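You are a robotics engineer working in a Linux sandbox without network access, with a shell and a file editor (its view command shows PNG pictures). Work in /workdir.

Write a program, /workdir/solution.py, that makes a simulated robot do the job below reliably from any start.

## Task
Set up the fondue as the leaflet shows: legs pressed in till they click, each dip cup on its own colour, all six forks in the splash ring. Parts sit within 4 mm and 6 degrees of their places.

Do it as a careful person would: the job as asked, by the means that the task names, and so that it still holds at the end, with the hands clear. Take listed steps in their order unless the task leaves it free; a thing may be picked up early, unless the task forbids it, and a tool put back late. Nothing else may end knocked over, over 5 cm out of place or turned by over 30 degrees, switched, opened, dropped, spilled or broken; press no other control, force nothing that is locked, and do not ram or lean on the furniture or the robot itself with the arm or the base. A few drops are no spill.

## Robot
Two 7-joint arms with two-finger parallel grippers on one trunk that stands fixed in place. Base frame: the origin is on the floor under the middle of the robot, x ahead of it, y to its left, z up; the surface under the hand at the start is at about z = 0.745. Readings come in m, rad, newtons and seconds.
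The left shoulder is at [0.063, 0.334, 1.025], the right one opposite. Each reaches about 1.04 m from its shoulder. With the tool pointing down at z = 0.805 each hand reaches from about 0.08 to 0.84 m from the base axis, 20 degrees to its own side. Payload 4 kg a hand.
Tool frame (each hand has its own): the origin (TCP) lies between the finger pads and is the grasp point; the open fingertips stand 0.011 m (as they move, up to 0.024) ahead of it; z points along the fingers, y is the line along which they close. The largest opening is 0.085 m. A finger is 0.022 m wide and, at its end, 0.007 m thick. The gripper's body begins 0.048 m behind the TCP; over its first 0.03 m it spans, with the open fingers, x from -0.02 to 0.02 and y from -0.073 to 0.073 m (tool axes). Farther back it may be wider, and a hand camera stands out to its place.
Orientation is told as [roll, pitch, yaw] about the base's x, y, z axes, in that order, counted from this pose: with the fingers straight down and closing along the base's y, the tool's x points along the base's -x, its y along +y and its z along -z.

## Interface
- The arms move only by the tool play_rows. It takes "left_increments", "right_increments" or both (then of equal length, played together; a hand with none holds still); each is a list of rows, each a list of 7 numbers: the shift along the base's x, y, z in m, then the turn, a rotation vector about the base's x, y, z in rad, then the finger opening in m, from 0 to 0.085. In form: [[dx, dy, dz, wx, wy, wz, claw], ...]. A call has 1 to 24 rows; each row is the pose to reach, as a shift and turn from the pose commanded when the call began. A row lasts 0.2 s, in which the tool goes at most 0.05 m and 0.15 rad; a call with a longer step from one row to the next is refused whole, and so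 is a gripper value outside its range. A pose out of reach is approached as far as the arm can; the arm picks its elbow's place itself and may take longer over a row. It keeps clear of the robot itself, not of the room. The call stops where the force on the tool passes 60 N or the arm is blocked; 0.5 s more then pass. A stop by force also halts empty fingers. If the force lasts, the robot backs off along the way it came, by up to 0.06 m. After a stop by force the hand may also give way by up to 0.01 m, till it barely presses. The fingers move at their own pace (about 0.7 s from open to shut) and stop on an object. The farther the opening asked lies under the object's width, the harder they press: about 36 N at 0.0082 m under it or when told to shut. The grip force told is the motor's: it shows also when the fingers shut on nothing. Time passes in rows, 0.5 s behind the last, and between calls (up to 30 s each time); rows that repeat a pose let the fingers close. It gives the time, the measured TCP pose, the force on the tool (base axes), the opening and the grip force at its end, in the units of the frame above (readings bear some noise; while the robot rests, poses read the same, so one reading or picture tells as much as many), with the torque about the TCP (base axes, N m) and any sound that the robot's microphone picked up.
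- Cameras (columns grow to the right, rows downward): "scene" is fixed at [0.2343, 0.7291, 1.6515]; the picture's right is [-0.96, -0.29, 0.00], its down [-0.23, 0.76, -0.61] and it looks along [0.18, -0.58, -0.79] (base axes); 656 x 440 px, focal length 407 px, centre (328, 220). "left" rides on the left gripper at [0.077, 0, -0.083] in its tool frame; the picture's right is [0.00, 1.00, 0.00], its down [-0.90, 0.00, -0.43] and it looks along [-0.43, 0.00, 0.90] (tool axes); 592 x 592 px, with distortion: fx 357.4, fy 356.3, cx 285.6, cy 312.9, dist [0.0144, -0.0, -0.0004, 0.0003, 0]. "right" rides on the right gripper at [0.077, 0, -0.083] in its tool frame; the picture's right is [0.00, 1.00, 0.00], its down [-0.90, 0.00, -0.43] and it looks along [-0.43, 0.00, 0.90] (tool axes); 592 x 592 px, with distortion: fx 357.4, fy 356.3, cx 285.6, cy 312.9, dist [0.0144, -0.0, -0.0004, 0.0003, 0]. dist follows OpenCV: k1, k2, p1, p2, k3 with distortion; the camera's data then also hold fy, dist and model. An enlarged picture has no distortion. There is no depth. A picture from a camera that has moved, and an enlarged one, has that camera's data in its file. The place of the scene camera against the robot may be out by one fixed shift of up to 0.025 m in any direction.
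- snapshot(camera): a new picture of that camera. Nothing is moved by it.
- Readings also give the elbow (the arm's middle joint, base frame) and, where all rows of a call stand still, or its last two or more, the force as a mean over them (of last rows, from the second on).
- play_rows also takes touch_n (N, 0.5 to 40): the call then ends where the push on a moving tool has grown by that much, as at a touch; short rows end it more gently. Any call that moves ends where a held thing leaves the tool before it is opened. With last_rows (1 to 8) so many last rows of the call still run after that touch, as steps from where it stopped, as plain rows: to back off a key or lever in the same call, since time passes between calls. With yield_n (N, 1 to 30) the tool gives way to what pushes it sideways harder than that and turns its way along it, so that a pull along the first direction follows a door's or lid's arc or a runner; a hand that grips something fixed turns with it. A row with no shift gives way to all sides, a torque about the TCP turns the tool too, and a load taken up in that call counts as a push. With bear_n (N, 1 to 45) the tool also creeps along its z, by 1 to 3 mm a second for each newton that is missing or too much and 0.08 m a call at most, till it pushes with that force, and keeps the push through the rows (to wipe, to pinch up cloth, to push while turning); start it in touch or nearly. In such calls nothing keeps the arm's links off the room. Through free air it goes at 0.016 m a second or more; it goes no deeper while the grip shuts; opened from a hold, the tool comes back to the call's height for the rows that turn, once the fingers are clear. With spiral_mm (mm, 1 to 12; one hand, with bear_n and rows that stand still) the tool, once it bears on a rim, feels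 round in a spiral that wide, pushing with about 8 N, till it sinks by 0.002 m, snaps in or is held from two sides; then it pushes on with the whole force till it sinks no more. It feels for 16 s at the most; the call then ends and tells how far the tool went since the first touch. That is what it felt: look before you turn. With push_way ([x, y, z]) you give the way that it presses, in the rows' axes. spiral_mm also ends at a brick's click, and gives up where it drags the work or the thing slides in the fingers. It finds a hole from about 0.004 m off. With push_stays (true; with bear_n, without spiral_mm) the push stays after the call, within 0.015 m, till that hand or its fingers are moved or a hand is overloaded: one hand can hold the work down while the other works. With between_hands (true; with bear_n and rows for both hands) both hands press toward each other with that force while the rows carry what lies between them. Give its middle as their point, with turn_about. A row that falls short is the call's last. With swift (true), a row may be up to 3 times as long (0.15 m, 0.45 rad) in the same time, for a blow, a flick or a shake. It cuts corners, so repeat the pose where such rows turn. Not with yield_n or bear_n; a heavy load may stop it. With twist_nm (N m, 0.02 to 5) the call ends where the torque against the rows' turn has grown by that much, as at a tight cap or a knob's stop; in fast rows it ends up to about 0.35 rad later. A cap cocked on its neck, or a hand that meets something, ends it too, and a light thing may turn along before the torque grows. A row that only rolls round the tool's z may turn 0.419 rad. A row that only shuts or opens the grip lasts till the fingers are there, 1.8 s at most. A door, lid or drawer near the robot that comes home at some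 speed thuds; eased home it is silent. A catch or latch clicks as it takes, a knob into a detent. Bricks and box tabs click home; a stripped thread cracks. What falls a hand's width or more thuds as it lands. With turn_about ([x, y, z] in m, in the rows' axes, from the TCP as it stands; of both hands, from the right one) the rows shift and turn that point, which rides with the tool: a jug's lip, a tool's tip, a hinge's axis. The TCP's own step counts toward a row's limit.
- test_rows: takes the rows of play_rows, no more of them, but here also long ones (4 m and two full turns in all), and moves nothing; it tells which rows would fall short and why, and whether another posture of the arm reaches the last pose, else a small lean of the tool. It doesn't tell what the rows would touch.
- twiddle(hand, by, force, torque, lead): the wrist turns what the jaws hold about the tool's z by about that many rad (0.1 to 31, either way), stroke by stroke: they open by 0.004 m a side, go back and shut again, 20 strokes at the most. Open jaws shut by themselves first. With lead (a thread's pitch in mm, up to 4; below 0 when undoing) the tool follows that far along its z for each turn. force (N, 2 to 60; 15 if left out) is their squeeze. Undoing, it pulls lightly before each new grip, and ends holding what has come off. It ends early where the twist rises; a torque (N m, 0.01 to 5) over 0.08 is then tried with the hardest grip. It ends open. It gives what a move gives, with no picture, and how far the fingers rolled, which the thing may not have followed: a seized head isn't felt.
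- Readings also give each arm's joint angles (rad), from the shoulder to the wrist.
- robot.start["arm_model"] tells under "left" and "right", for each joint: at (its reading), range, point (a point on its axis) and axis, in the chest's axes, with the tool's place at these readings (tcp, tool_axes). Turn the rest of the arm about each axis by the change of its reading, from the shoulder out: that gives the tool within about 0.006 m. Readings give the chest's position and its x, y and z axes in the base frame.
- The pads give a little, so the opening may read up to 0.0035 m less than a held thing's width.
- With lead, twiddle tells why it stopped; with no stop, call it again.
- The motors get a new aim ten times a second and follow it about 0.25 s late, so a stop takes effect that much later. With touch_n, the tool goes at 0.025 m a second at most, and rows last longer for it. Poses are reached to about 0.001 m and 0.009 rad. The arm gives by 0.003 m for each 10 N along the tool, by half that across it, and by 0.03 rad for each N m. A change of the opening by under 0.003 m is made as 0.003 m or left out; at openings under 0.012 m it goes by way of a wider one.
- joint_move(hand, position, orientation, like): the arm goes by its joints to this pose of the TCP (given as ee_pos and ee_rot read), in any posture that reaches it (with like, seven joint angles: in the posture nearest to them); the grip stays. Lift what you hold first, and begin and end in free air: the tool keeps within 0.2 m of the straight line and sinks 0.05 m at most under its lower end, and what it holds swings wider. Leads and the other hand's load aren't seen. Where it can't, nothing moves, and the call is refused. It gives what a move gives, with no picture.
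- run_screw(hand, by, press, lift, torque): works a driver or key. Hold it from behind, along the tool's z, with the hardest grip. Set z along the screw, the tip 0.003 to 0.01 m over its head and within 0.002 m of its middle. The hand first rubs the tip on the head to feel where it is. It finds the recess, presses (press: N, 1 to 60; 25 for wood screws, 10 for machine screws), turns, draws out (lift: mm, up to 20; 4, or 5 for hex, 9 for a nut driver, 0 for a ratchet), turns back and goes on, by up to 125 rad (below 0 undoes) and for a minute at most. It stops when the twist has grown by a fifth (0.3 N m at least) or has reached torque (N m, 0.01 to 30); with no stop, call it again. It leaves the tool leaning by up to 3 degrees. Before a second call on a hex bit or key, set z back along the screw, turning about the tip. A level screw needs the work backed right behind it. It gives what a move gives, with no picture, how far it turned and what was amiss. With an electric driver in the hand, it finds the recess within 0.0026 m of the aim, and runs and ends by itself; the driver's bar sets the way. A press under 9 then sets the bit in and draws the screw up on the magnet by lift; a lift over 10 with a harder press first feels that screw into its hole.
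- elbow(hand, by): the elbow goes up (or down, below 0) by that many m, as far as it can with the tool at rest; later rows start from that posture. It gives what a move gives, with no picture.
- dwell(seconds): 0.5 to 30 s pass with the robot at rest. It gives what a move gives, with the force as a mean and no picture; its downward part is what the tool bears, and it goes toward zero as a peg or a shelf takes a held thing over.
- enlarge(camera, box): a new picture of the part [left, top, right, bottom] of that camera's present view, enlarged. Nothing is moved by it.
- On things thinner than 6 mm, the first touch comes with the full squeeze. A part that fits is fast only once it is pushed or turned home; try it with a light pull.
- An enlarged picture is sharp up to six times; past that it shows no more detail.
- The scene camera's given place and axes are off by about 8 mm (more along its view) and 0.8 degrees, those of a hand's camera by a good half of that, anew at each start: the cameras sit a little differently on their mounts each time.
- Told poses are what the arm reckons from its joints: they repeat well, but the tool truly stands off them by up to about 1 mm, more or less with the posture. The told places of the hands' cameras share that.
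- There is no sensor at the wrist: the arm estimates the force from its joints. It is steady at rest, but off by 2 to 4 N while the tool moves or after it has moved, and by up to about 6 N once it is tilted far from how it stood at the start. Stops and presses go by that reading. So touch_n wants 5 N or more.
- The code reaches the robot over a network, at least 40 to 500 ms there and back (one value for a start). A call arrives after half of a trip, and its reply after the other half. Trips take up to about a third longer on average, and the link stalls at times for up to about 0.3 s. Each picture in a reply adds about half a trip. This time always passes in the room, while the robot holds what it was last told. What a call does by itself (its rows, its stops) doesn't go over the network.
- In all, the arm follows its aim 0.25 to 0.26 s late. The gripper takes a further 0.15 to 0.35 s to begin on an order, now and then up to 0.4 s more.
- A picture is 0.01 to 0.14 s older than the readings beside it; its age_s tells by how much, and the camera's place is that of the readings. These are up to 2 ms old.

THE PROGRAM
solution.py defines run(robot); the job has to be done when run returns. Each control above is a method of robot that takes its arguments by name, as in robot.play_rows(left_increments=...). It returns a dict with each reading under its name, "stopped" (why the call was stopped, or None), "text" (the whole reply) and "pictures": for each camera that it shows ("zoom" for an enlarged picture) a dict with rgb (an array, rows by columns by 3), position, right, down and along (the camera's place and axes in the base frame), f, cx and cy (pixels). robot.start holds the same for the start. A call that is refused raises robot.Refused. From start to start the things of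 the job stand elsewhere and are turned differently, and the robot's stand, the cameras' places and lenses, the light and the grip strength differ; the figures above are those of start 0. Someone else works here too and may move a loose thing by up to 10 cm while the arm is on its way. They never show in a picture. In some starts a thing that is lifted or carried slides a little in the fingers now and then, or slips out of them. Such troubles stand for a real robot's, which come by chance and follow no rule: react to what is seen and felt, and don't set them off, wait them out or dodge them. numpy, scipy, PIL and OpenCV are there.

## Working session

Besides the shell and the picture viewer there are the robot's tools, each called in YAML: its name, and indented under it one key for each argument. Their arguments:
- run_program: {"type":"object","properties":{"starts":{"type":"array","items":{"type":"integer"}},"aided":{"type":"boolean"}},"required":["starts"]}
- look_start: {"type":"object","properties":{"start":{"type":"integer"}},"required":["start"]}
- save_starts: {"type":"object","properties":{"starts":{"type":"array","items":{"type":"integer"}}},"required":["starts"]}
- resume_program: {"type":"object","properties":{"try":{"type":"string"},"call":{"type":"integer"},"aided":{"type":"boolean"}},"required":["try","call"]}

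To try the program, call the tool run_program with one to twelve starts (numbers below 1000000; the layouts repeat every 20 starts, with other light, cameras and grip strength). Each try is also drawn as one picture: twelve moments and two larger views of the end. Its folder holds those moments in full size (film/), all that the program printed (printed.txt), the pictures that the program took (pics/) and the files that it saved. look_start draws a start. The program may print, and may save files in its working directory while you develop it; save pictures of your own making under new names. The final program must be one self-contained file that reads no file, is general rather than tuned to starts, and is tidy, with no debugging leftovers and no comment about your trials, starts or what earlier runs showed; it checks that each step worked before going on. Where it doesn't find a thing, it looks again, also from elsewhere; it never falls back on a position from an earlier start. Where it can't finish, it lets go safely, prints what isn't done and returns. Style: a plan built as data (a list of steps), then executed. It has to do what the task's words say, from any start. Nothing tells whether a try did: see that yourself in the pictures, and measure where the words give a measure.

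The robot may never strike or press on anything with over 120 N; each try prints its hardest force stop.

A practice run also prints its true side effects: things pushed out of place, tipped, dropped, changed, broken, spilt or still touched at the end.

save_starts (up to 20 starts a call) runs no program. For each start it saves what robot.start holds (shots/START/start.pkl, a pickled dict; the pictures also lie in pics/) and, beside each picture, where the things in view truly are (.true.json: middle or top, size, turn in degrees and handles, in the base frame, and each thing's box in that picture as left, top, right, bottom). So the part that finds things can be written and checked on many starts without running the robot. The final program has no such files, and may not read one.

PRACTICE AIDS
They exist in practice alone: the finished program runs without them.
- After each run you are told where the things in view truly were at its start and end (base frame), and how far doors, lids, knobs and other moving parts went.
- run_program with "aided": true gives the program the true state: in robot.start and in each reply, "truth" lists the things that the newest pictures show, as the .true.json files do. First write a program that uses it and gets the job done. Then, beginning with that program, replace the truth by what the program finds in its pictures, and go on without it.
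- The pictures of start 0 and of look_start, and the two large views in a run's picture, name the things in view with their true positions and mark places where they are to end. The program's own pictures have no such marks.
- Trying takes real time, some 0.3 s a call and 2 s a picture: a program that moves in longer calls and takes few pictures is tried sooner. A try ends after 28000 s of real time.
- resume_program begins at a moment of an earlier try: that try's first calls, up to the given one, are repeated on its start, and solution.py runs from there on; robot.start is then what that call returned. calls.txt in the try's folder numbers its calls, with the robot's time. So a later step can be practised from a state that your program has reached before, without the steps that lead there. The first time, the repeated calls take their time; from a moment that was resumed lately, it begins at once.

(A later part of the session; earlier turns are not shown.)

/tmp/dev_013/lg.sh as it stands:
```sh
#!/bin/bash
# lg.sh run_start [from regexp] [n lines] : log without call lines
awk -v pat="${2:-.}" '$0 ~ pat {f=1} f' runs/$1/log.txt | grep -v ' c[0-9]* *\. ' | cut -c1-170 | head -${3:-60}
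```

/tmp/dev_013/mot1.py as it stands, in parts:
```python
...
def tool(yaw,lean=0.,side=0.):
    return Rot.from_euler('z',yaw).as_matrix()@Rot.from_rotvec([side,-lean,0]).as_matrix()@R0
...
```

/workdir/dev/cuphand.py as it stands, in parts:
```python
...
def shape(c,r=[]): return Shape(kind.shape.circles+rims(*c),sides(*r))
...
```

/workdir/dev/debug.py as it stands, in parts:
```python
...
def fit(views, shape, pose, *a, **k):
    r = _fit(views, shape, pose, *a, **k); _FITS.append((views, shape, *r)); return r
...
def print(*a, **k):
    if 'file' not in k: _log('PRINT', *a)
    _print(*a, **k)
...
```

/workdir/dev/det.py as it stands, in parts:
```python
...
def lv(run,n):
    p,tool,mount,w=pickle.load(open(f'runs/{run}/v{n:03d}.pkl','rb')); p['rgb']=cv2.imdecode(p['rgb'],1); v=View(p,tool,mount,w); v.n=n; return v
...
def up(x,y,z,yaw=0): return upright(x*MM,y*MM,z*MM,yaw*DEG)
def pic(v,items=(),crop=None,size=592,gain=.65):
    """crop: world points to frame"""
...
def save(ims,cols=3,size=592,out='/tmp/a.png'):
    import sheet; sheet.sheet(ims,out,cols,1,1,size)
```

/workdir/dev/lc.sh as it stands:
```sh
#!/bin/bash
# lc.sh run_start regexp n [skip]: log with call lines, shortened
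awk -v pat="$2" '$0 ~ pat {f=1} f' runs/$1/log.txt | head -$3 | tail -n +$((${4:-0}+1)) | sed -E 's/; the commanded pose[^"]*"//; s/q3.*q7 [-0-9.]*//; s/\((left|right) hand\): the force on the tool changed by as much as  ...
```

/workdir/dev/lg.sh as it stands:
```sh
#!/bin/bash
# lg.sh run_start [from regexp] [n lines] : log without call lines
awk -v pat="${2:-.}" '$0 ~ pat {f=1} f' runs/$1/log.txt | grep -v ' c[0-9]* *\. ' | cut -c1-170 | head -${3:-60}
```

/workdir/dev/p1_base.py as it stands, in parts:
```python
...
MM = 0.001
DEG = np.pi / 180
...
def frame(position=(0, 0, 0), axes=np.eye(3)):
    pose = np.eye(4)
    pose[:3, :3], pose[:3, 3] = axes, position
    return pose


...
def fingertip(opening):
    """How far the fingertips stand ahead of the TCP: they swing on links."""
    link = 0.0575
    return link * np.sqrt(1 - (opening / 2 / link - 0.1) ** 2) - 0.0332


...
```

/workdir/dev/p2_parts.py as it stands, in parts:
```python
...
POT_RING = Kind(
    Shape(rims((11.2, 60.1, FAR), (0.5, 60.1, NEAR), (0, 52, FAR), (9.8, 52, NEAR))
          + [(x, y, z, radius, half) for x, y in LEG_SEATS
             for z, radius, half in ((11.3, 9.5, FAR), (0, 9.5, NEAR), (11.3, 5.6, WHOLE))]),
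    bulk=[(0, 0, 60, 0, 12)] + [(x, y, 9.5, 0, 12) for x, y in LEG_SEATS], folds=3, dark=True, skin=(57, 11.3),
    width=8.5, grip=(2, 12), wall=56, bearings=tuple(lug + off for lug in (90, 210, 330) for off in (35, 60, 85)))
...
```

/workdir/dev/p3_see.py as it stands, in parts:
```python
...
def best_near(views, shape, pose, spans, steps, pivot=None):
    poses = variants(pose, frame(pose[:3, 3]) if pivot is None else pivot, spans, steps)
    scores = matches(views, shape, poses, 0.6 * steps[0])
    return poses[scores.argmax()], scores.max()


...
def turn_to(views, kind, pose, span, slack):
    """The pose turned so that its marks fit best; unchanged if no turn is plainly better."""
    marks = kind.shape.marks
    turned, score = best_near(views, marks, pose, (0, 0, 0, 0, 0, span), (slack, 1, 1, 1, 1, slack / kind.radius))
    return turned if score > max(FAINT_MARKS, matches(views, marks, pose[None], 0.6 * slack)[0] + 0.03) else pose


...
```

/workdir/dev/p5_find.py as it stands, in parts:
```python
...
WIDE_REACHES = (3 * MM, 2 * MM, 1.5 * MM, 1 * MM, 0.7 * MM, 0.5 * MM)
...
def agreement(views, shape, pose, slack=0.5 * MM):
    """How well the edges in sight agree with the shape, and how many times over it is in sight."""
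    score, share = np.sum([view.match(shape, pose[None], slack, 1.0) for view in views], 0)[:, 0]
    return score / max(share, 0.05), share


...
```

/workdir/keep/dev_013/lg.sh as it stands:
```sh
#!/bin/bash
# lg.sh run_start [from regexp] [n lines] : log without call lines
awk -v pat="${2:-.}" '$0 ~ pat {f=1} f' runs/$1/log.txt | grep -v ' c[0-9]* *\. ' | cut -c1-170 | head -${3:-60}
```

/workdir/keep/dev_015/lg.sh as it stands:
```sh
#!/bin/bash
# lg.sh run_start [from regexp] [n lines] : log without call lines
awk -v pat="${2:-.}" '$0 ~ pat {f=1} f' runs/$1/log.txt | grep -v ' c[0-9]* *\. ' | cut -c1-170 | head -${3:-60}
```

View /tmp/a.png

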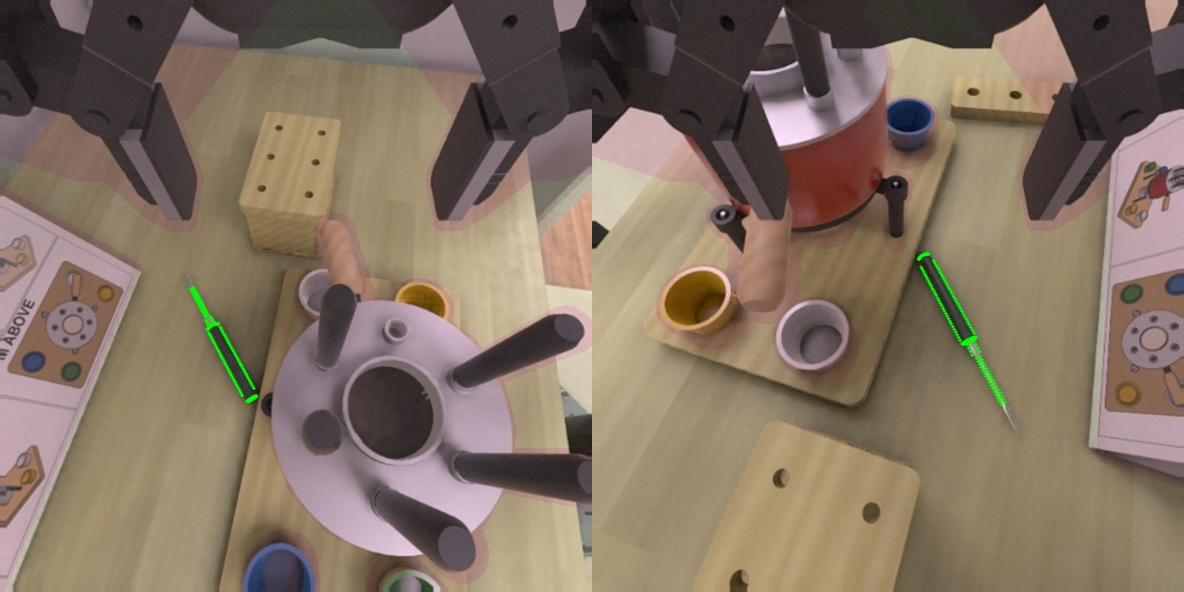

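```bash
cd /workdir && for s in 0 2 5 8 14 17; do echo == $s; cat runs/021_start$s/printed.txt; echo; done; dev/lg.sh 021_start0 'STEP flame' 32 | cut -c1-150
```

```text
== 0
flame regulator: the part has slipped out of the fingers
flame regulator: the hand cannot get near enough to look
leg 2: the part has slipped out of the fingers
leg 3: the part has slipped out of the fingers
blue dip cup: the part has slipped out of the fingers
green dip cup: the part has slipped out of the fingers
fork 1: the part has slipped out of the fingers
The fondue is set up.

== 2
burner cup: the part has slipped out of the fingers
burner cup: the part has slipped out of the fingers
burner cup: the part has slipped out of the fingers
pot ring: the part has slipped out of the fingers
pot ring: the part does not go into its seat
splash ring: the part has slipped out of the fingers
fork 3: the part has slipped out of the fingers
fork 5: the part has slipped out of the fingers
The fondue is set up.

== 5
burner cup: the part has slipped out of the fingers
leg 3: the part has slipped out of the fingers
green dip cup: the part has slipped out of the fingers
pot: the part has slipped out of the fingers
splash ring: the part has slipped out of the fingers
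fork 1: the part has slipped out of the fingers
fork 2: the part has slipped out of the fingers
fork 4: the part has slipped out of the fingers
fork 6: the part was not found
fork 6: the part has slipped out of the fingers
The fondue is set up.

== 8
burner cup: the part has slipped out of the fingers
flame regulator: the part has slipped out of the fingers
leg 1: the part has slipped out of the fingers
leg 2: the part has slipped out of the fingers
leg 3: the part has slipped out of the fingers
yellow dip cup: the part has slipped out of the fingers
pot ring: the part has slipped out of the fingers
fork 3: the part has slipped out of the fingers
fork 5: the part has slipped out of the fingers
The fondue is set up.

== 14
flame regulator: the part has slipped out of the fingers
flame regulator: the part has slipped out of the fingers
leg 1: the part has slipped out of the fingers
leg 2: the part has slipped out of the fingers
pot ring: the part has slipped out of the fingers
pot: the part has slipped out of the fingers
splash ring: the part has slipped out of the fingers
splash ring: the part has slipped out of the fingers
fork 4: the part has slipped out of the fingers
fork 5: the part has slipped out of the fingers
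fork 6: the part has slipped out of the fingers
The fondue is set up.

== 17
leg 3: the part has slipped out of the fingers
white dip cup: the part is not where it was
pot ring: the part has slipped out of the fingers
pot: the part has slipped out of the fingers
fork 1: the part has slipped out of the fingers
fork 3: the part has slipped out of the fingers
fork 4: the part has slipped out of the fingers
fork 6: the part has slipped out of the fingers
The fondue is set up.

 103.2 c48 STEP flame regulator 0.1s [390.9 236.4 745. ] yaw -12.5 tilt 0.0 left cost 0.1 lean 0->0 w 28 seat [396.4   9.  780. ] yaw -33.0 tilt 0.0
 108.7 c53    locate REGULATOR sure 0.86 d [ 0.8  0.4 -0. ] dyaw 0.1 [391.6 236.7 745. ] yaw -12.4 tilt 0.0 [29]
 115.5 c57 FORCED SLIP joint_move 5 8
 120.7 c60 PRINT flame regulator: the part has slipped out of the fingers
 143.1 c78      review REGULATOR  False sure 0.24 off [0. 0. 0.] dyaw 0.0 tilt 0.0 
 143.1 c78 STOCK 2.8s 30 37 new: | old: CUPy(584,52 s0.93) CUPw(558,-136 s0.91) CUPb(579,154 s0.90) CUPg(594,-33 s0.80) POT(327,395 s0.82) FOR(583,-31
 143.1 c78    lies 8 views 30 3.3s [394.  75. 777.] -> [395.   75.4 775.6] yaw -110 tilt 5.8 sure 0.48 
 143.1 c78    lies 8 views 30 1.2s [ 162. -145.  769.] -> [ 173.2 -121.2  772.6] yaw 180 tilt 81.1 sure 0.50 
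 143.1 c78    lies 8 views 30 1.2s [ 162. -261.  765.] -> [ 174.4 -271.6  774.1] yaw -180 tilt 100.6 sure 0.40 
 143.1 c78    lies 8 views 30 1.2s [786. 635. 761.] -> [772.4 627.1 771. ] yaw 89 tilt 129.0 sure 0.47 
 143.1 c78    lies 8 views 30 0.6s [ 162. -425.  773.] -> [ 159.  -423.8  767.5] yaw 67 tilt 152.8 sure 0.32 
 143.1 c78    lies 8 views 30 1.0s [198. -53. 869.] -> [189.5 -40.1 856.7] yaw -180 tilt 100.6 sure 0.41 
 143.1 c78    lies 8 views 30 0.6s [ 194. -393.  869.] -> [ 208.2 -372.6  858.2] yaw -179 tilt 76.1 sure 0.41 
 143.1 c78    lies 8 views 30 0.6s [194. 523. 793.] -> [192.7 547.8 803.3] yaw 24 tilt 90.2 sure 0.52 
 169.1 c81    lies 1 views 38 0.7s [192.7 547.8 803.3] -> [214.5 554.4 791.4] yaw 180 tilt 69.0 sure 0.00 [38]
 169.1 c81 PRINT flame regulator: the hand cannot get near enough to look
 198.0 c98      review REGULATOR  False sure 0.24 off [0. 0. 0.] dyaw 0.0 tilt 0.0 
 198.0 c98 STOCK 2.8s 39 46 new: | old: CUPy(584,52 s0.90) CUPw(558,-136 s0.92) CUPb(579,154 s0.90) CUPg(594,-33 s0.78) POT(327,395 s0.81) FOR(584,-31
 198.0 c98    lies 8 views 39 2.5s [394.  75. 773.] -> [394.6  75.6 772.8] yaw -146 tilt 7.4 sure 0.53 
 198.0 c98    lies 8 views 39 1.1s [194.   3. 777.] -> [202.8  21.7 776.6] yaw -180 tilt 76.5 sure 0.47 
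 198.0 c98    lies 8 views 39 1.2s [ 162. -225.  765.] -> [ 185.8 -226.2  774. ] yaw -180 tilt 112.1 sure 0.41 
 198.0 c98    lies 8 views 39 0.7s [858. 643. 869.] -> [849.2 634.8 850.8] yaw 38 tilt 33.0 sure 0.39 
 198.0 c98    lies 8 views 39 1.1s [770. 615. 773.] -> [776.3 610.5 768.5] yaw 90 tilt 43.1 sure 0.30 
 198.0 c98    lies 8 views 39 1.1s [182. 207. 773.] -> [186.4 217.9 775.6] yaw -180 tilt 111.8 sure 0.26 
 198.0 c98    lies 8 views 39 1.1s [630. 619. 769.] -> [637.9 624.8 768.3] yaw 90 tilt 138.4 sure 0.49 
 198.0 c98    lies 8 views 39 0.6s [ 162. -421.  773.] -> [ 169.3 -419.3  787.7] yaw -91 tilt 61.1 sure 0.00 
 235.5 c106    lies 4 views 47 2.5s [394.6  75.6 772.8] -> [394.2  75.2 771.5] yaw 138 tilt 1.4 sure 0.54 [47, 48, 49, 50]
 235.5 c106 STEP flame regulator 0.1s [394.2  75.2 766.6] yaw 136.8 tilt 1.4 right cost 0.3 lean 1->0 w 28 seat [395.8   9.  780. ] yaw 147.0 tilt 0.0
 242.2 c110    locate REGULATOR sure 0.87 d [-0.2  0.3 -0. ] dyaw -0.1 [394.   75.5 766.6] yaw 136.7 tilt 1.4 [51]
 251.6 c117    load 0.68 0.69 slid [-0.1  0.1 -0.1] turned deg [-0.2 -1.1  1.4] foot [-0.4  0.1 -0.1] [52]
 251.6 c117    host 0.98 0.98 0.70 [395.4   9.6 752.9] yaw -33.2 tilt 0.4 
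 255.2 c119    let go at [396.    9.4 780.5] yaw 146.9 tilt 0.2 level 35.5
```

```bash
cd /workdir && dev/lg.sh 021_start2 'STEP pot ring' 45 | cut -c1-150; echo; dev/lg.sh 021_start5 'STEP pot ring' 40 | cut -c1-150
```

```text
 575.0 c260 STEP pot ring 0.0s [430.6 481.2 745.3] yaw 57.4 tilt 0.4 left cost 0.2 lean 0->0 w 8 seat [481.   89.8 821.7] yaw 30.5 tilt 0.0
 582.5 c265    locate POT_RING sure 0.64 d [-0.6  0.   0. ] dyaw 0.1 [430.  481.2 745.3] yaw 57.5 tilt 0.4 [85]
 590.9 c269 FORCED SLIP joint_move 0 3
 596.7 c272 PRINT pot ring: the part has slipped out of the fingers
 629.8 c291      review POT_RING  False sure 0.09 off [0. 0. 0.] dyaw 0.0 tilt 0.0 
 629.8 c291 STOCK 3.5s 86 93 new: POT(446,455 s0.74) | old: FOR(601,-163 s0.82) FOR(555,-255 s0.79) POT(385,-218 s0.72) FOR(605,-253 s0.84) FOR(552,-1
 629.8 c291 STEP pot ring 0.1s [445.8 454.5 745. ] yaw 57.9 tilt 0.0 left cost 0.5 lean 0->0 w 8 seat [481.1  89.4 821.7] yaw -89.5 tilt 0.0
 648.8 c296    locate POT_RING sure 0.68 d [-0.2 -1.   0. ] dyaw -0.0 [445.6 453.5 745. ] yaw 57.9 tilt 0.0 [94]
 664.1 c303    load 0.33 0.55 slid [ 0.2 -0.4  3.1] turned deg [ 1.4 -0.7  0.8] foot [-0.6 -0.6  4.4] [95]
 664.1 c303    host  [481.1  89.4 745. ] yaw -89.5 tilt 0.0 
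 669.8 c307    load 0.61 0.61 slid [ 0.7 -0.1 -0.9] turned deg [0.  0.1 0.7] foot [ 0.1 -0.1 -0.9] [96]
 669.8 c307    host  [481.1  89.4 745. ] yaw -89.5 tilt 0.0 
 675.5 c311    load 0.59 0.63 slid [ 0.7 -0.  -0.2] turned deg [-0.3  1.2  0.7] foot [ 0.2  0.1 -0.5] [97]
 675.5 c311    host  [481.1  89.4 745. ] yaw -89.5 tilt 0.0 
 690.4 c316    load 0.44 0.59 slid [ 1.1 -0.3 -1.4] turned deg [-1.4 -0.6  1. ] foot [ 0.1 -0.1 -2.8] [98]
 690.4 c316    host  [481.1  89.4 745. ] yaw -89.5 tilt 0.0 
 703.1 c320 PRINT pot ring: the part does not go into its seat
 711.1 c324    load 0.59 0.59 slid [-0.7  0.3  1.3] turned deg [-0.2 -2.  -0.5] foot [-0.4  0.3  1.1] [99]
 716.2 c326    let go at [446.  453.8 745.7] yaw 57.6 tilt 0.2 level 0.7
 754.4 c347 STOCK 0.0s 100 107 new: | old: FOR(601,-163 s0.71) FOR(555,-255 s0.76) POT(385,-218 s0.71) FOR(605,-253 s0.82) FOR(551,-164 s0.72) SPL(665
 754.4 c347 STEP pot ring 0.1s [446.1 454.6 744.7] yaw 62.0 tilt 0.2 left cost 0.9 lean 0->0 w 8 seat [481.   89.8 821.7] yaw 30.5 tilt 0.0
 767.5 c352    locate POT_RING sure 0.63 d [-0.2  0.7  0. ] dyaw 0.0 [445.8 455.2 744.7] yaw 62.0 tilt 0.2 [108]
 780.3 c359    load 0.77 0.77 slid [ 0.2 -0.2 -0.7] turned deg [0.  0.2 0.6] foot [-0.3 -0.2 -0.7] [109]
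 780.3 c359    host  [481.   89.8 745. ] yaw -89.5 tilt 0.0 
 785.5 c361    let go at [481.   89.9 821.7] yaw 30.5 tilt 0.1 level 76.7
 788.5 c364    inspect POT_RING  True sure 0.70 off [-0.2 -0.3 -0.2] dyaw 0.2 tilt 0.3 [110]
 788.5 c364 STEP pot 0.1s [ 385.3 -217.6  745.5] yaw -72.3 tilt 0.4 left cost 1.8 lean 0->0 w 5 seat [480.9  89.5 826.8] yaw -69.5 tilt 0.0
 793.8 c367    locate POT sure 0.54 d [ 0.3 -0.5 -0. ] dyaw 0.4 [ 385.5 -218.2  745.5] yaw -71.9 tilt 0.4 [111]
 807.5 c374    load 0.67 0.68 slid [-0.2  1.1 -0. ] turned deg [-0.6  0.6 -0. ] foot [0.6 1.8 0.6] [112]
 807.5 c374    host 1.00 1.00 0.57 [481.2  89.9 821.5] yaw 30.6 tilt 0.3 
 812.5 c376    let go at [481.2  89.9 826.7] yaw -69.6 tilt 0.2 level 81.7
 837.5 c387    INSPECT4 POT  True sure 0.69 off [0.1 0.9 0. ] dyaw -0.4 tilt 0.1 [113, 114, 115, 116]
 837.5 c387 STEP splash ring 0.0s [665.5 473.5 746. ] yaw 20.6 tilt 0.7 left cost 0.2 lean 1->0 w 57 seat [481.3  89.7 904.9] yaw 30.5 tilt 0.0
 844.5 c391    locate SPLASH_RING sure 0.74 d [ 0.2 -0.3 -0. ] dyaw 0.0 [665.7 473.2 746. ] yaw 20.6 tilt 0.7 [117]
 852.0 c394 FORCED SLIP play_rows 4 7
 856.7 c396 PRINT splash ring: the part has slipped out of the fingers
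 896.9 c414      review SPLASH_RING  False sure 0.11 off [0. 0. 0.] dyaw 0.0 tilt 0.0 
 896.9 c414 STOCK 3.5s 118 125 new: SPL(661,475 s0.65) | old: FOR(601,-163 s0.75) FOR(554,-254 s0.77) FOR(605,-252 s0.78) FOR(552,-164 s0.68) FOR(553,
 896.9 c414 STEP splash ring 0.0s [660.9 475.4 745. ] yaw 22.9 tilt 0.0 left cost 0.4 lean 0->0 w 57 seat [481.2  89.9 904.9] yaw -29.6 tilt 0.0
 911.2 c419    locate SPLASH_RING sure 0.80 d [-0.8 -0.7  0. ] dyaw -0.0 [660.1 474.7 745. ] yaw 22.8 tilt 0.0 [126]
 924.5 c426    load 0.85 0.85 slid [ 0.1  0.6 -0.5] turned deg [ 0.1  0.2 -0.1] foot [ 0.2  0.6 -0.5] [127]
 924.5 c426    host 0.96 0.96 0.83 [481.   89.7 826.8] yaw -69.8 tilt 0.1 
 929.4 c428    let go at [481.   89.7 904.9] yaw -29.4 tilt 0.3 level 159.9
 932.4 c431    inspect SPLASH_RING  True sure 0.80 off [ 0.1  0.  -0. ] dyaw 0.1 tilt 0.2 [128]
 932.4 c431 STEP fork 1 0.3s [ 551.5 -164.   757. ] yaw -0.0 tilt 0.3 right cost 1.9 lean 10->10 w 14 seat [480.6 135.7 843.5] yaw 60.6 tilt 0.0

 612.2 c314 STEP pot ring 0.0s [334.3 598.7 745.7] yaw -6.6 tilt 0.1 left cost 0.2 lean 0->0 w 8 seat [396.7 142.4 821.7] yaw -84.9 tilt 0.0
 619.5 c319    locate POT_RING sure 0.75 d [1.1 0.1 0. ] dyaw 0.0 [335.4 598.8 745.7] yaw -6.6 tilt 0.1 [100]
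 631.4 c326    load 0.82 0.82 slid [-0.1 -0.2 -0.1] turned deg [0.1 0.  0.9] foot [-0.9 -0.2 -0. ] [101]
 631.4 c326    host  [396.7 142.4 745. ] yaw -84.9 tilt 0.0 
 635.7 c328    let go at [396.4 142.  821.9] yaw -84.9 tilt 0.3 level 76.9
 638.3 c331    inspect POT_RING  True sure 0.70 off [-0.5 -0.3  0. ] dyaw 0.0 tilt 0.1 [102]
 638.3 c331 STEP pot 0.1s [ 329.8 -173.6  744.3] yaw -77.9 tilt 0.3 left cost 1.6 lean 0->0 w 5 seat [396.2 142.1 826.8] yaw -64.9 tilt 0.0
 646.3 c334    locate POT sure 0.67 d [-0.1 -0.9  0. ] dyaw 0.5 [ 329.7 -174.5  744.3] yaw -77.4 tilt 0.3 [103]
 653.5 c337 FORCED SLIP play_rows 2 5
 656.5 c339 PRINT pot: the part has slipped out of the fingers
 687.5 c357      review POT  False sure 0.12 off [0. 0. 0.] dyaw 0.0 tilt 0.0 
 687.5 c357 STOCK 3.0s 104 111 new: POT(328,-157 s0.73) | old: FOR(585,-42 s0.81) FOR(634,-41 s0.84) FOR(636,-87 s0.81) FOR(585,-88 s0.76) FOR(586,-13
 687.5 c357 STEP pot 0.1s [ 327.5 -157.3  745. ] yaw -24.7 tilt 0.0 right cost 1.9 lean 0->0 w 5 seat [395.9 142.  826.8] yaw -64.9 tilt 0.0
 702.0 c360    locate POT sure 0.83 d [ 0.2  0.3 -0. ] dyaw 0.1 [ 327.7 -157.   745. ] yaw -24.7 tilt 0.0 [112]
 715.1 c367    load 0.66 0.56 slid [ 0.5  0.4 -0.3] turned deg [-0.7 -0.1 -0.6] foot [-0.3  1.2  0.4] [113]
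 715.1 c367    host 0.62 [395.6 141.7 821.7] yaw -85.0 tilt 0.1 
 719.1 c369    let go at [395.5 141.1 826.6] yaw -64.9 tilt 0.1 level 81.6
 750.7 c380    INSPECT4 POT  True sure 0.66 off [-0.3 -0.6 -0.5] dyaw -0.1 tilt 0.2 [114, 115, 116, 117]
 750.7 c380 STEP splash ring 0.0s [573.8 579.  745.1] yaw -13.0 tilt 0.5 left cost 0.5 lean 1->0 w 57 seat [395.6 141.4 904.9] yaw -85.0 tilt 0.0
 771.3 c385    locate SPLASH_RING sure 0.75 d [ 0.4 -0.8  0. ] dyaw 0.4 [574.2 578.2 745.1] yaw -12.6 tilt 0.5 [118]
 779.5 c389 FORCED SLIP joint_move 2 5
 786.0 c392 PRINT splash ring: the part has slipped out of the fingers
 812.6 c410      review SPLASH_RING  False sure 0.11 off [0. 0. 0.] dyaw 0.0 tilt 0.0 
 812.6 c410 STOCK 3.4s 119 126 new: SPL(537,491 s0.70) | old: FOR(584,-42 s0.84) FOR(634,-41 s0.85) FOR(635,-87 s0.79) FOR(585,-87 s0.76) FOR(586,-132
 812.6 c410 STEP splash ring 0.0s [537.5 491.4 745. ] yaw -13.5 tilt 0.0 left cost 0.3 lean 0->0 w 57 seat [395.4 141.3 904.9] yaw -24.9 tilt 0.0
 826.5 c415    locate SPLASH_RING sure 0.77 d [ 0.6 -0.2  0. ] dyaw 0.1 [538.1 491.1 745. ] yaw -13.4 tilt 0.0 [127]
 838.3 c422    load 0.86 0.85 slid [ 0.3  0.8 -0.6] turned deg [ 0.   0.1 -0. ] foot [ 0.3  0.8 -0.6] [128]
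 838.3 c422    host 1.00 1.00 0.65 [395.  141.1 826.3] yaw -64.6 tilt 0.2 
 842.3 c424    let go at [395.3 141.4 904.7] yaw -24.9 tilt 0.1 level 159.7
 844.9 c427    inspect SPLASH_RING  True sure 0.79 off [0.4 0.4 0.4] dyaw -0.1 tilt 0.2 [129]
 844.9 c427 STEP fork 1 0.3s [584.2 -42.1 756.6] yaw -0.0 tilt 0.0 left cost 1.7 lean 10->10 w 14 seat [353.6 160.8 843.5] yaw -84.9 tilt 0.0
 853.4 c430    locate FORK sure 0.86 d [ 0.1  0.2 -0. ] dyaw -0.0 [584.3 -41.9 756.6] yaw -0.0 tilt 0.0 [130]
 861.2 c433 FORCED SLIP play_rows 2 5
 864.4 c435 PRINT fork 1: the part has slipped out of the fingers
 893.3 c453      review FORK  False sure 0.24 off [0. 0. 0.]  tilt 0.0 
 893.3 c453      review FORK  False sure 0.20 off [0. 0. 0.]  tilt 0.0 
 893.3 c453      review FORK  False sure 0.28 off [0. 0. 0.]  tilt 0.0 
 893.3 c453      review FORK  False sure 0.18 off [0. 0. 0.]  tilt 0.0 
 893.3 c453      review FORK  False sure 0.17 off [0. 0. 0.]  tilt 0.0 
 893.3 c453      review FORK  False sure 0.21 off [0. 0. 0.]  tilt 0.0 
```

```bash
cd /workdir && dev/lc.sh 021_start2 'STEP pot ring 0.1s .445' 40 0 190; python3 -c "
import cv2,numpy as np
a=[cv2.imread('runs/021_start2/'+n) for n in ('o095_load.jpg','o098_load.jpg')]
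cv2.imwrite('/tmp/a.png',np.hstack(a))"
```

```text
 629.8 c291 STEP pot ring 0.1s [445.8 454.5 745. ] yaw 57.9 tilt 0.0 left cost 0.5 lean 0->0 w 8 seat [481.1 89.4 821.7] yaw -89.5 tilt 0.0
 629.8 c292 . joint r [ 329.8 -351.2 1140. ] F [1.3, 0.1, 1.4] w 84.8 
 639.0 c293 . l [ 330. 529. 1140.3] F [-0.1, 0.8, 0.9] w 28.8 
 641.2 c294 . joint l [470.8 503.9 855.7] F [0.2, 0.6, 0.5] w 28.8 
 647.7 c295 . l [471.4 504.2 821.2] F [0.5, 0.5, 1.4] w 28.8 
 648.8 c296 locate POT_RING sure 0.68 d [-0.2 -1. 0. ] dyaw -0.0 [445.6 453.5 745. ] yaw 57.9 tilt 0.0 [94]
 648.8 c297 . l {'touch_n': 7} [471.1 503.9 771.4] F [-0.1, 0.5, 1.0] w 28.8 
 652.6 c298 . l [471.1 503.9 771.5] F [-0.1, 0.2, 1.0] w 8.4 
 654.3 c299 . l [471.3 503.6 831.6] F [0.7, 2.0, -1.7] w 8.4 
 656.0 c300 . l [471.2 502.9 892.6] F [0.1, 0.6, -1.4] w 8.4 
 657.5 c301 . joint l [486.9 32.9 891.5] F [-0.3, 1.6, -1.4] w 8.4 
 663.0 c302 . l [487.3 33.3 886.2] F [0.7, 0.6, -0.1] w 8.4 
 664.1 c303 load 0.33 0.55 slid [ 0.2 -0.4 3.1] turned deg [ 1.4 -0.7 0.8] foot [-0.6 -0.6 4.4] [95]
 664.1 c303 host [481.1 89.4 745. ] yaw -89.5 tilt 0.0 
 664.1 c304 . l [487. 33.2 872.3] F [0.0, 1.1, -0.9] w 8.4 
 666.2 c305 . l {'touch_n': 7} [486.8 33.6 860. ] F [0.4, 1.7, 1.6] w 8.4 ["stopped in row 7 ]
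 668.5 c306 . l [487.5 33. 889.3] F [0.2, 1.3, -1.7] w 8.4 
 669.8 c307 load 0.61 0.61 slid [ 0.7 -0.1 -0.9] turned deg [0. 0.1 0.7] foot [ 0.1 -0.1 -0.9] [96]
 669.8 c307 host [481.1 89.4 745. ] yaw -89.5 tilt 0.0 
 669.8 c308 . l [488.3 32.9 870.8] F [0.7, 1.2, -0.6] w 8.4 
 672.0 c309 . l {'touch_n': 7} [488.6 32.1 860.9] F [0.2, 1.4, 1.7] w 7.9 ["stopped in row 7 ]
 674.2 c310 . l [488.3 32.7 888.6] F [-0.4, 0.5, -1.7] w 7.9 
 675.5 c311 load 0.59 0.63 slid [ 0.7 -0. -0.2] turned deg [-0.3 1.2 0.7] foot [ 0.2 0.1 -0.5] [97]
 675.5 c311 host [481.1 89.4 745. ] yaw -89.5 tilt 0.0 
 675.5 c312 . l [488.4 34.4 871.3] F [0.1, 0.6, -0.7] w 7.9 
 677.6 c313 . l {'touch_n': 7} [488.6 34.1 862.1] F [-0.5, 0.4, 1.6] w 7.9 ["stopped in row 7 ]
 679.8 c314 . l {'bear_n': 10, 'spiral_mm': 4} [483.4 34.5 853.8] F [0.8, 0.0, 1.5] w 8.4 ['the left tool went since the first touch: [-0.0051, 0.0006, -0.0082]', 'stopped in row 4 (left han
 689.1 c315 . l [484. 35.4 885.7] F [0.3, 0.2, -1.3] w 7.9 
 690.4 c316 load 0.44 0.59 slid [ 1.1 -0.3 -1.4] turned deg [-1.4 -0.6 1. ] foot [ 0.1 -0.1 -2.8] [98]
 690.4 c316 host [481.1 89.4 745. ] yaw -89.5 tilt 0.0 
 690.4 c317 . l [490.1 34.7 869.8] F [-0.8, -0.2, -0.8] w 7.9 
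 692.5 c318 . l {'touch_n': 7} [490. 34.1 862.2] F [0.1, 1.3, 1.7] w 7.9 ["stopped in row 6 ]
 694.5 c319 . l {'bear_n': 10, 'spiral_mm': 4} [494.4 32.1 853.9] F [-0.1, 0.2, 1.5] w 8.4 ['the left tool went since the first touch: [0.0046, -0.0022, -0.0081]', 'stopped in row 4 (left ha
 701.8 c320 . l [494.3 31.8 884.8] F [0.4, 1.2, -1.7] w 7.9 
 703.1 c320 PRINT pot ring: the part does not go into its seat
 703.1 c321 . l [494.4 32. 894.5] F [0.5, 0.1, -1.9] w 7.9 
 704.2 c322 . joint l [468.1 504.5 892.3] F [0.4, 0.0, -1.0] w 7.9 
 709.5 c323 . l [468.3 504.8 810.2] F [0.4, 1.1, 0.4] w 7.9 
 711.1 c324 load 0.59 0.59 slid [-0.7 0.3 1.3] turned deg [-0.2 -2. -0.5] foot [-0.4 0.3 1.1] [99]
 711.1 c325 . l [468.2 504.2 794.3] F [-0.2, 0.5, 0.5] w 7.9 
```

View /tmp/a.png

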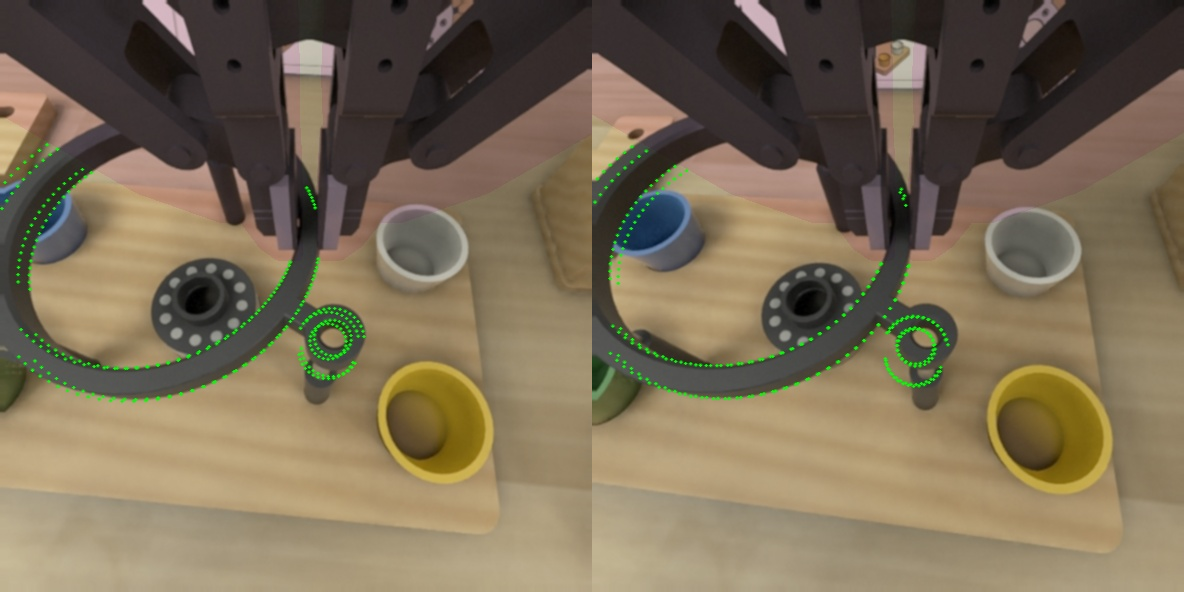

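```bash
cd /workdir && python3 -c "
import cv2,numpy as np
a=[cv2.imread('runs/021_start2/'+n) for n in ('o094_loc.jpg','o108_loc.jpg')]
cv2.imwrite('/tmp/a.png',np.hstack(a))"; cat dev/det.py
```

```text
import pickle,time,json,sys,glob; sys.path.insert(0,'dev')
for f in('p1_base','p2_parts','p3_see','p4_arm','p5_find','p5b_stray','p6_room'): exec(open(f'dev/{f}.py').read())
np.set_printoptions(suppress=True,precision=2,linewidth=200)
def truth(s):
    T={}
    for f in glob.glob(f'shots/{s%20}/pics/*.true.json'):
        for t in json.load(open(f))['things']: T[t['name'],tuple(t['centre'])]=t
    return list(T.values())
def views_of(f):
    d=pickle.load(open(f,'rb'))
    return [View(p,t,d[a]['mount'],.085) for a in d for p,t in d[a]['views']],d['left']['board']
KN={'burner':BURNER,'reg':REGULATOR,'leg':LEG,'cup':CUP,'ring':POT_RING,'pot':POT,'splash':SPLASH_RING,'fork':FORK}
def near(T,p):
    t=min(T,key=lambda t:np.hypot(*(np.array(t['centre'][:2])-p[:2,3]))); return t['name'][:12],round(1e3*np.hypot(*(np.array(t['centre'][:2])-p[:2,3]))),t['yaw']
def lv(run,n):
    p,tool,mount,w=pickle.load(open(f'runs/{run}/v{n:03d}.pkl','rb')); p['rgb']=cv2.imdecode(p['rgb'],1); v=View(p,tool,mount,w); v.n=n; return v
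def first(run): return [lv(run,n) for n in (*range(8,14),*range(20,26))]
def up(x,y,z,yaw=0): return upright(x*MM,y*MM,z*MM,yaw*DEG)
def pic(v,items=(),crop=None,size=592,gain=.65):
    """crop: world points to frame"""
    im=np.clip(255*(np.clip(v.image,0,255)/255)**gain,0,255); im[v.clear<1]*=(1,.88,1.); im=np.ascontiguousarray(im.astype(np.uint8)[:,:,::-1])
    lo,k=np.zeros(2),size/v.size[0]
    if crop is not None:
        U=v.project(crop); s=np.ptp(U,axis=0).max()+30; lo=(U.max(0)+U.min(0))/2-s/2; k=size/s
    im=cv2.warpAffine(im,np.array([[k,0,-k*lo[0]],[0,k,-k*lo[1]]]),(size,size),flags=cv2.INTER_CUBIC)
    for i,(s,p) in enumerate(items):
        U=v.project(s.outline(carry(inverse(p),v.camera[:3,3]))[0][0],p)
        for u in (U[v.shows(U)]-lo)*k: cv2.circle(im,tuple((u*16).astype(int)),14,[(0,255,0),(255,0,255),(255,255,0)][i%3],-1,cv2.LINE_AA,4)
    return im
def save(ims,cols=3,size=592,out='/tmp/a.png'):
    import sheet; sheet.sheet(ims,out,cols,1,1,size)
```

View /tmp/a.png

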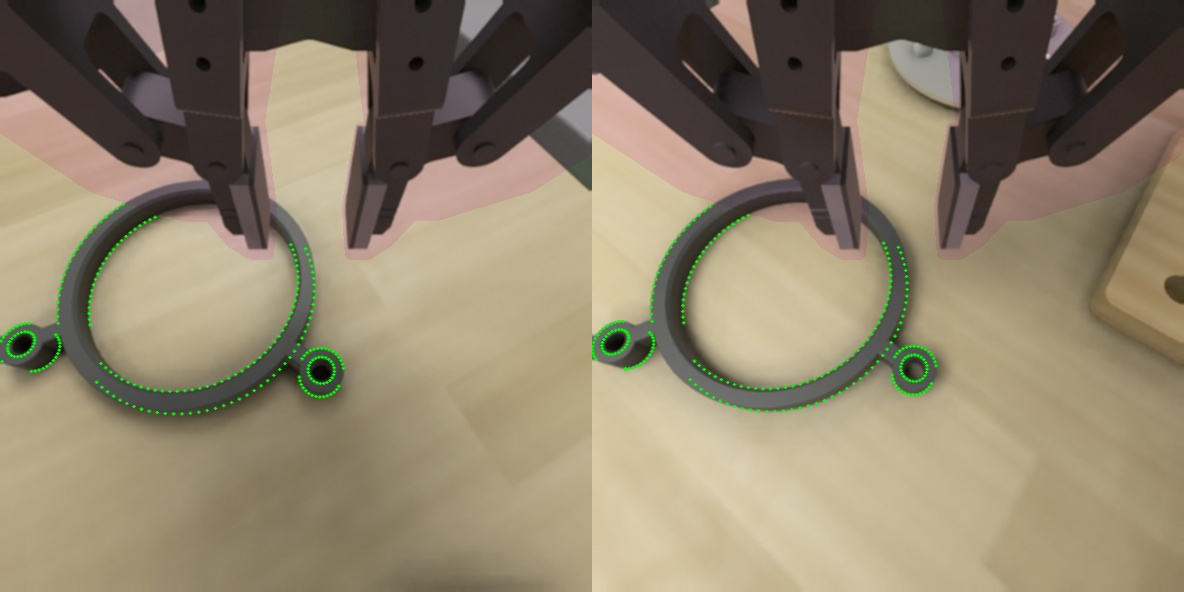

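```bash
cd /workdir && cat > /tmp/t1.py <<'E'
exec(open('dev/det.py').read())
run='021_start2'
v0=lv(run,94); g=frame(np.array([471.1,503.9,771.5])*MM,v0.tool[:3,:3]); load=inverse(g)@up(445.6,453.5,745,57.9)
kind=POT_RING; ims=[]
for n in (95,96,97,98,99):
    view=lv(run,n); views=[view]; shape=kind.shape
    pose=view.tool@load; pivot=view.tool@frame((0,0,fingertip(.0084)-np.ptp(kind.grip)/2*MM))
    spans=(5*MM,0,12*MM,kind.sway,.14,0); steps=(MM,1,MM,*[1.5*MM/max(kind.top,kind.radius)]*3)
    spread=(2*MM,MM,2*MM,.015,.03,.015)
    for mode in ('old','spin','sway+spin'):
        sp=spans if mode!='sway+spin' else (2*MM,0,12*MM,.08,.14,0)
        slid,sc=best_near(views,shape if mode=='old' else shape.round,pose,sp,steps,pivot)
        if mode!='old': slid=turn_to(views,kind,slid,.25,MM)
        p,s=fit(views,shape,slid,spread,pivot,WIDE_REACHES[2:]+(.4*MM,))
        d=inverse(pivot)@p@inverse(pose)@pivot
        print(n,mode,'score %.2f support %.2f agree %.2f'%(sc,s,agreement(views,shape,p)[0]),d[:3,3]*1e3,Rotation.from_matrix(d[:3,:3]).as_rotvec()/DEG)
        if n in(95,98): ims.append(pic(view,[(shape,p)]))
save(ims,3,400)
E
python3 /tmp/t1.py
```

```text
95 old score 0.38 support 0.55 agree 0.48 [ 0.11 -0.39  3.22] [ 1.37 -0.8   0.62]
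95 spin score 0.64 support 0.78 agree 0.60 [-2.05 -0.58  2.57] [ 1.57 -0.64 -1.67]
95 sway+spin score 0.64 support 0.78 agree 0.60 [-2.05 -0.58  2.57] [ 1.57 -0.64 -1.67]
96 old score 0.37 support 0.61 agree 0.52 [ 0.87 -0.47  2.71] [ 1.21 -0.72  1.39]
96 spin score 0.61 support 0.80 agree 0.61 [-2.   -0.57  2.35] [ 1.31 -0.64 -1.57]
96 sway+spin score 0.65 support 0.80 agree 0.61 [-1.9  -0.59  1.98] [ 1.5  -0.66 -1.51]
97 old score 0.37 support 0.62 agree 0.49 [ 0.71 -0.48  2.39] [0.93 0.5  1.17]
97 spin score 0.63 support 0.86 agree 0.61 [-1.99 -0.58  2.17] [ 0.96  0.58 -1.62]
97 sway+spin score 0.66 support 0.86 agree 0.61 [-1.91 -0.6   1.84] [ 1.13  0.55 -1.57]
98 old score 0.34 support 0.63 agree 0.50 [-0.63 -0.63  1.47] [-0.71 -0.12 -0.29]
98 spin score 0.57 support 0.83 agree 0.60 [-2.02 -0.54  1.91] [-0.91 -0.17 -1.65]
98 sway+spin score 0.63 support 0.85 agree 0.60 [-2.07 -0.53  2.17] [-1.05 -0.07 -1.68]
99 old score 0.42 support 0.59 agree 0.59 [ 0.64 -0.47  2.17] [-0.64 -2.2   1.14]
99 spin score 0.72 support 0.79 agree 0.72 [-2.15 -0.52  1.93] [-0.57 -2.19 -1.72]
99 sway+spin score 0.75 support 0.79 agree 0.72 [-2.24 -0.5   2.27] [-0.75 -2.13 -1.76]
```

```bash
cd /workdir && cat dev/stack.py; python3 dev/stack.py 021; python3 dev/stack.py 020; ls runs/021_start5 | grep -v -E '^(o|v)[0-9]' ; dev/lg.sh 021_start5 'STEP pot ring' 400 | grep -E 'host|SPLASH' | cut -c1-140 | head -20
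```

```text
import re,sys,glob,numpy as np
np.set_printoptions(suppress=True,precision=1,linewidth=220,floatmode='fixed')
V=lambda s:np.array(s.split(),float)
for f in [g for r in sys.argv[1:] for g in sorted(glob.glob(f'runs/{r}_*/log.txt'))]:
    T=open(f).read()
    try:
        a=T.rindex('STEP pot ring'); b=re.findall(r'STEP pot \d',T)[-1]; b=T.rindex(b); c=T.rindex('STEP splash'); d=T.index('STEP fork 1')
    except Exception: continue
    R,P,S,F=T[a:b],T[b:c],T[c:d],T[d:]
    board=V(re.findall(r'host +[\d. ]*\[(.*?)\]',R)[-1])[:2]
    ring=V(re.search(r'seat \[(.*?)\]',P)[1])[:2]; ring2=V(re.findall(r'host [\d. ]*\[(.*?)\]',P)[-1])[:2]
    lg=re.findall(r'let go at \[(.*?)\] yaw (\S+) tilt (\S+)',P)[-1]; pot=V(re.search(r'seat \[(.*?)\]',S)[1])[:2]
    ld=re.findall(r'load (\S+) (\S+) slid \[(.*?)\] turned deg \[(.*?)\] foot \[(.*?)\] \[(\d+)',P)[-1]
    call=re.findall(r'\. play_ (\w) \{.touch.*?\[(.*?)\]',P)[-1]; tcp=V(call[1])[:2]
    u=(tcp-pot)/np.linalg.norm(tcp-pot); dv=pot-V(lg[0])[:2]
    sp=V(re.search(r'host [\d. ]*\[(.*?)\]',F)[1])[:2]
    print(f.split('/')[1],call[0],'ring',ring-board,'ring2',ring2-board,'letgo',V(lg[0])[:2]-board,'z %.1f'%(V(lg[0])[2]-745),'pot',pot-board,'splash',sp-board,'| toward hand %.1f side %.1f'%(dv@u,u[0]*dv[1]-u[1]*dv[0]),'load',ld[0],ld[1],V(ld[2]),V(ld[3]),ld[5])
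021_start0 r ring [0.0 0.1] ring2 [0.0 0.1] letgo [0.0 0.8] z 82.4 pot [0.8 0.2] splash [ 0.6 -0.7] | toward hand 0.4 side 0.9 load 0.53 0.34 [ 0.2  0.4 -1.0] [-0.1  0.2 -0.9] 148
021_start12 r ring [ 0.7 -0.3] ring2 [ 0.4 -0.5] letgo [ 0.5 -0.2] z 81.9 pot [ 0.4 -0.5] splash [ 0.3 -0.7] | toward hand 0.3 side 0.2 load 0.67 0.67 [-0.2  0.7 -0.3] [-0.6 -0.1  0.0] 145
021_start14 l ring [ 0.0 -0.1] ring2 [ 0.0 -0.1] letgo [-0.1  0.7] z 81.7 pot [0.4 0.5] splash [-0.3  1.2] | toward hand 0.0 side -0.5 load 0.60 0.61 [-0.3 -0.3 -1.2] [ 0.7 -0.3 -0.2] 118
021_start17 l ring [ 0.2 -0.3] ring2 [ 0.5 -0.4] letgo [-0.8 -0.2] z 81.5 pot [ 0.0 -1.7] splash [ 0.4 -1.4] | toward hand -1.0 side 1.4 load 0.67 0.63 [-0.4  0.8 -0.3] [-0.8 -0.4 -0.1] 100
021_start2 l ring [-0.1 -0.3] ring2 [0.2 0.1] letgo [0.2 0.1] z 81.7 pot [0.2 0.1] splash [-0.3  0.0] | toward hand 0.0 side 0.0 load 0.67 0.68 [-0.2  1.1 -0.0] [-0.6  0.6 -0.0] 112
021_start5 l ring [-0.8 -0.4] ring2 [-1.1 -0.7] letgo [-1.2 -1.3] z 81.6 pot [-1.3 -1.1] splash [-2.1 -0.6] | toward hand 0.1 side 0.2 load 0.66 0.56 [ 0.5  0.4 -0.3] [-0.7 -0.1 -0.6] 113
021_start8 r ring [0.4 0.1] ring2 [0.7 0.2] letgo [0.4 0.1] z 81.5 pot [0.6 0.2] splash [ 1.5 -0.2] | toward hand -0.2 side -0.1 load 0.56 0.59 [-0.6  1.2  0.3] [-0.3  0.8 -0.1] 154
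020_start36 r ring [ 0.2 -0.5] ring2 [ 1.3 -0.6] letgo [ 0.8 -0.7] z 81.5 pot [-0.1 -1.3] splash [ 0.7 -1.7] | toward hand 0.7 side -0.8 load 0.67 0.65 [ 0.6 -0.4 -0.4] [-0.9 -0.5  0.2] 60
020_start37 r ring [ 0.7 -0.1] ring2 [0.9 0.0] letgo [0.6 0.3] z 81.4 pot [0.0 0.4] splash [-0.3  0.3] | toward hand 0.2 side 0.6 load 0.27 0.77 [-0.7  0.7  3.8] [-0.7  0.5  0.1] 60
020_start38 r ring [0.1 0.1] ring2 [ 1.0 -0.2] letgo [1.6 0.2] z 82.2 pot [ 1.7 -0.2] splash [ 2.3 -0.5] | toward hand -0.0 side -0.4 load 0.64 0.64 [-0.6 -0.8 -1.1] [ 0.6 -0.1  0.3] 70
020_start39 l ring [-0.5 -0.1] ring2 [ 0.2 -0.3] letgo [0.5 0.6] z 82.4 pot [ 0.5 -0.5] splash [ 0.7 -0.2] | toward hand -0.7 side 0.8 load 0.74 0.75 [-0.6  0.7 -1.2] [-1.1  0.2 -0.1] 61
020_start40 l ring [-0.2 -0.6] ring2 [ 1.3 -1.6] letgo [ 1.5 -1.7] z 159.8 pot [ 1.3 -1.5] splash [ 0.4 -1.3] | toward hand 0.1 side 0.3 load 0.33 0.53 [ 0.0 -0.0  2.5] [ 0.0  0.6 -0.7] 84
020_start41 l ring [0.2 0.3] ring2 [ 0.4 -0.1] letgo [0.4 0.2] z 81.7 pot [-0.3 -0.9] splash [-0.2  0.5] | toward hand 0.5 side 1.2 load 0.68 0.64 [-0.9  0.2 -0.6] [-0.8 -0.1 -0.2] 61
020_start42 l ring [-0.1  0.2] ring2 [0.2 0.2] letgo [ 1.0 -0.6] z 79.1 pot [-0.2  0.0] splash [-0.6 -0.8] | toward hand 1.3 side 0.3 load 0.50 0.58 [1.0 0.4 3.1] [-0.1 -0.5  0.0] 71
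020_start43 r ring [0.2 0.3] ring2 [ 0.2 -0.7] letgo [-0.2 -0.2] z 81.6 pot [ 0.3 -0.8] splash [ 0.3 -0.6] | toward hand -0.7 side -0.2 load 0.69 0.69 [ 0.1  0.4 -0.7] [-0.6  0.4  0.0] 69
calls.txt
film
film.png
log.txt
pics
printed.txt
solution.py
v
 631.4 c326    host  [396.7 142.4 745. ] yaw -84.9 tilt 0.0 
 715.1 c367    host 0.62 [395.6 141.7 821.7] yaw -85.0 tilt 0.1 
 771.3 c385    locate SPLASH_RING sure 0.75 d [ 0.4 -0.8  0. ] dyaw 0.4 [574.2 578.2 745.1] yaw -12.6 tilt 0.5 [118]
 812.6 c410      review SPLASH_RING  False sure 0.11 off [0. 0. 0.] dyaw 0.0 tilt 0.0 
 826.5 c415    locate SPLASH_RING sure 0.77 d [ 0.6 -0.2  0. ] dyaw 0.1 [538.1 491.1 745. ] yaw -13.4 tilt 0.0 [127]
 838.3 c422    host 1.00 1.00 0.65 [395.  141.1 826.3] yaw -64.6 tilt 0.2 
 844.9 c427    inspect SPLASH_RING  True sure 0.79 off [0.4 0.4 0.4] dyaw -0.1 tilt 0.2 [129]
 915.6 c464    host 0.98 0.98 0.67 [394.6 141.8 905.3] yaw -25.1 tilt 0.2 [140]
1082.9 c527    host 0.73 [394.5 141.9 905.3] yaw -24.9 tilt 0.2 [162]
1124.3 c544    host 1.00 1.00 0.72 [393.8 141.5 905.3] yaw -24.8 tilt 0.2 [166]
1301.3 c608    host 0.96 0.96 0.64 [394.2 142.  905.3] yaw -25.2 tilt 0.2 [190]
1325.4 c623    host 0.97 0.97 0.73 [393.6 141.2 905.3] yaw -25.1 tilt 0.2 [194]
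1570.7 c706    host 0.50 [393.8 141.5 905.3] yaw -25.0 tilt 0.2 [222]
```

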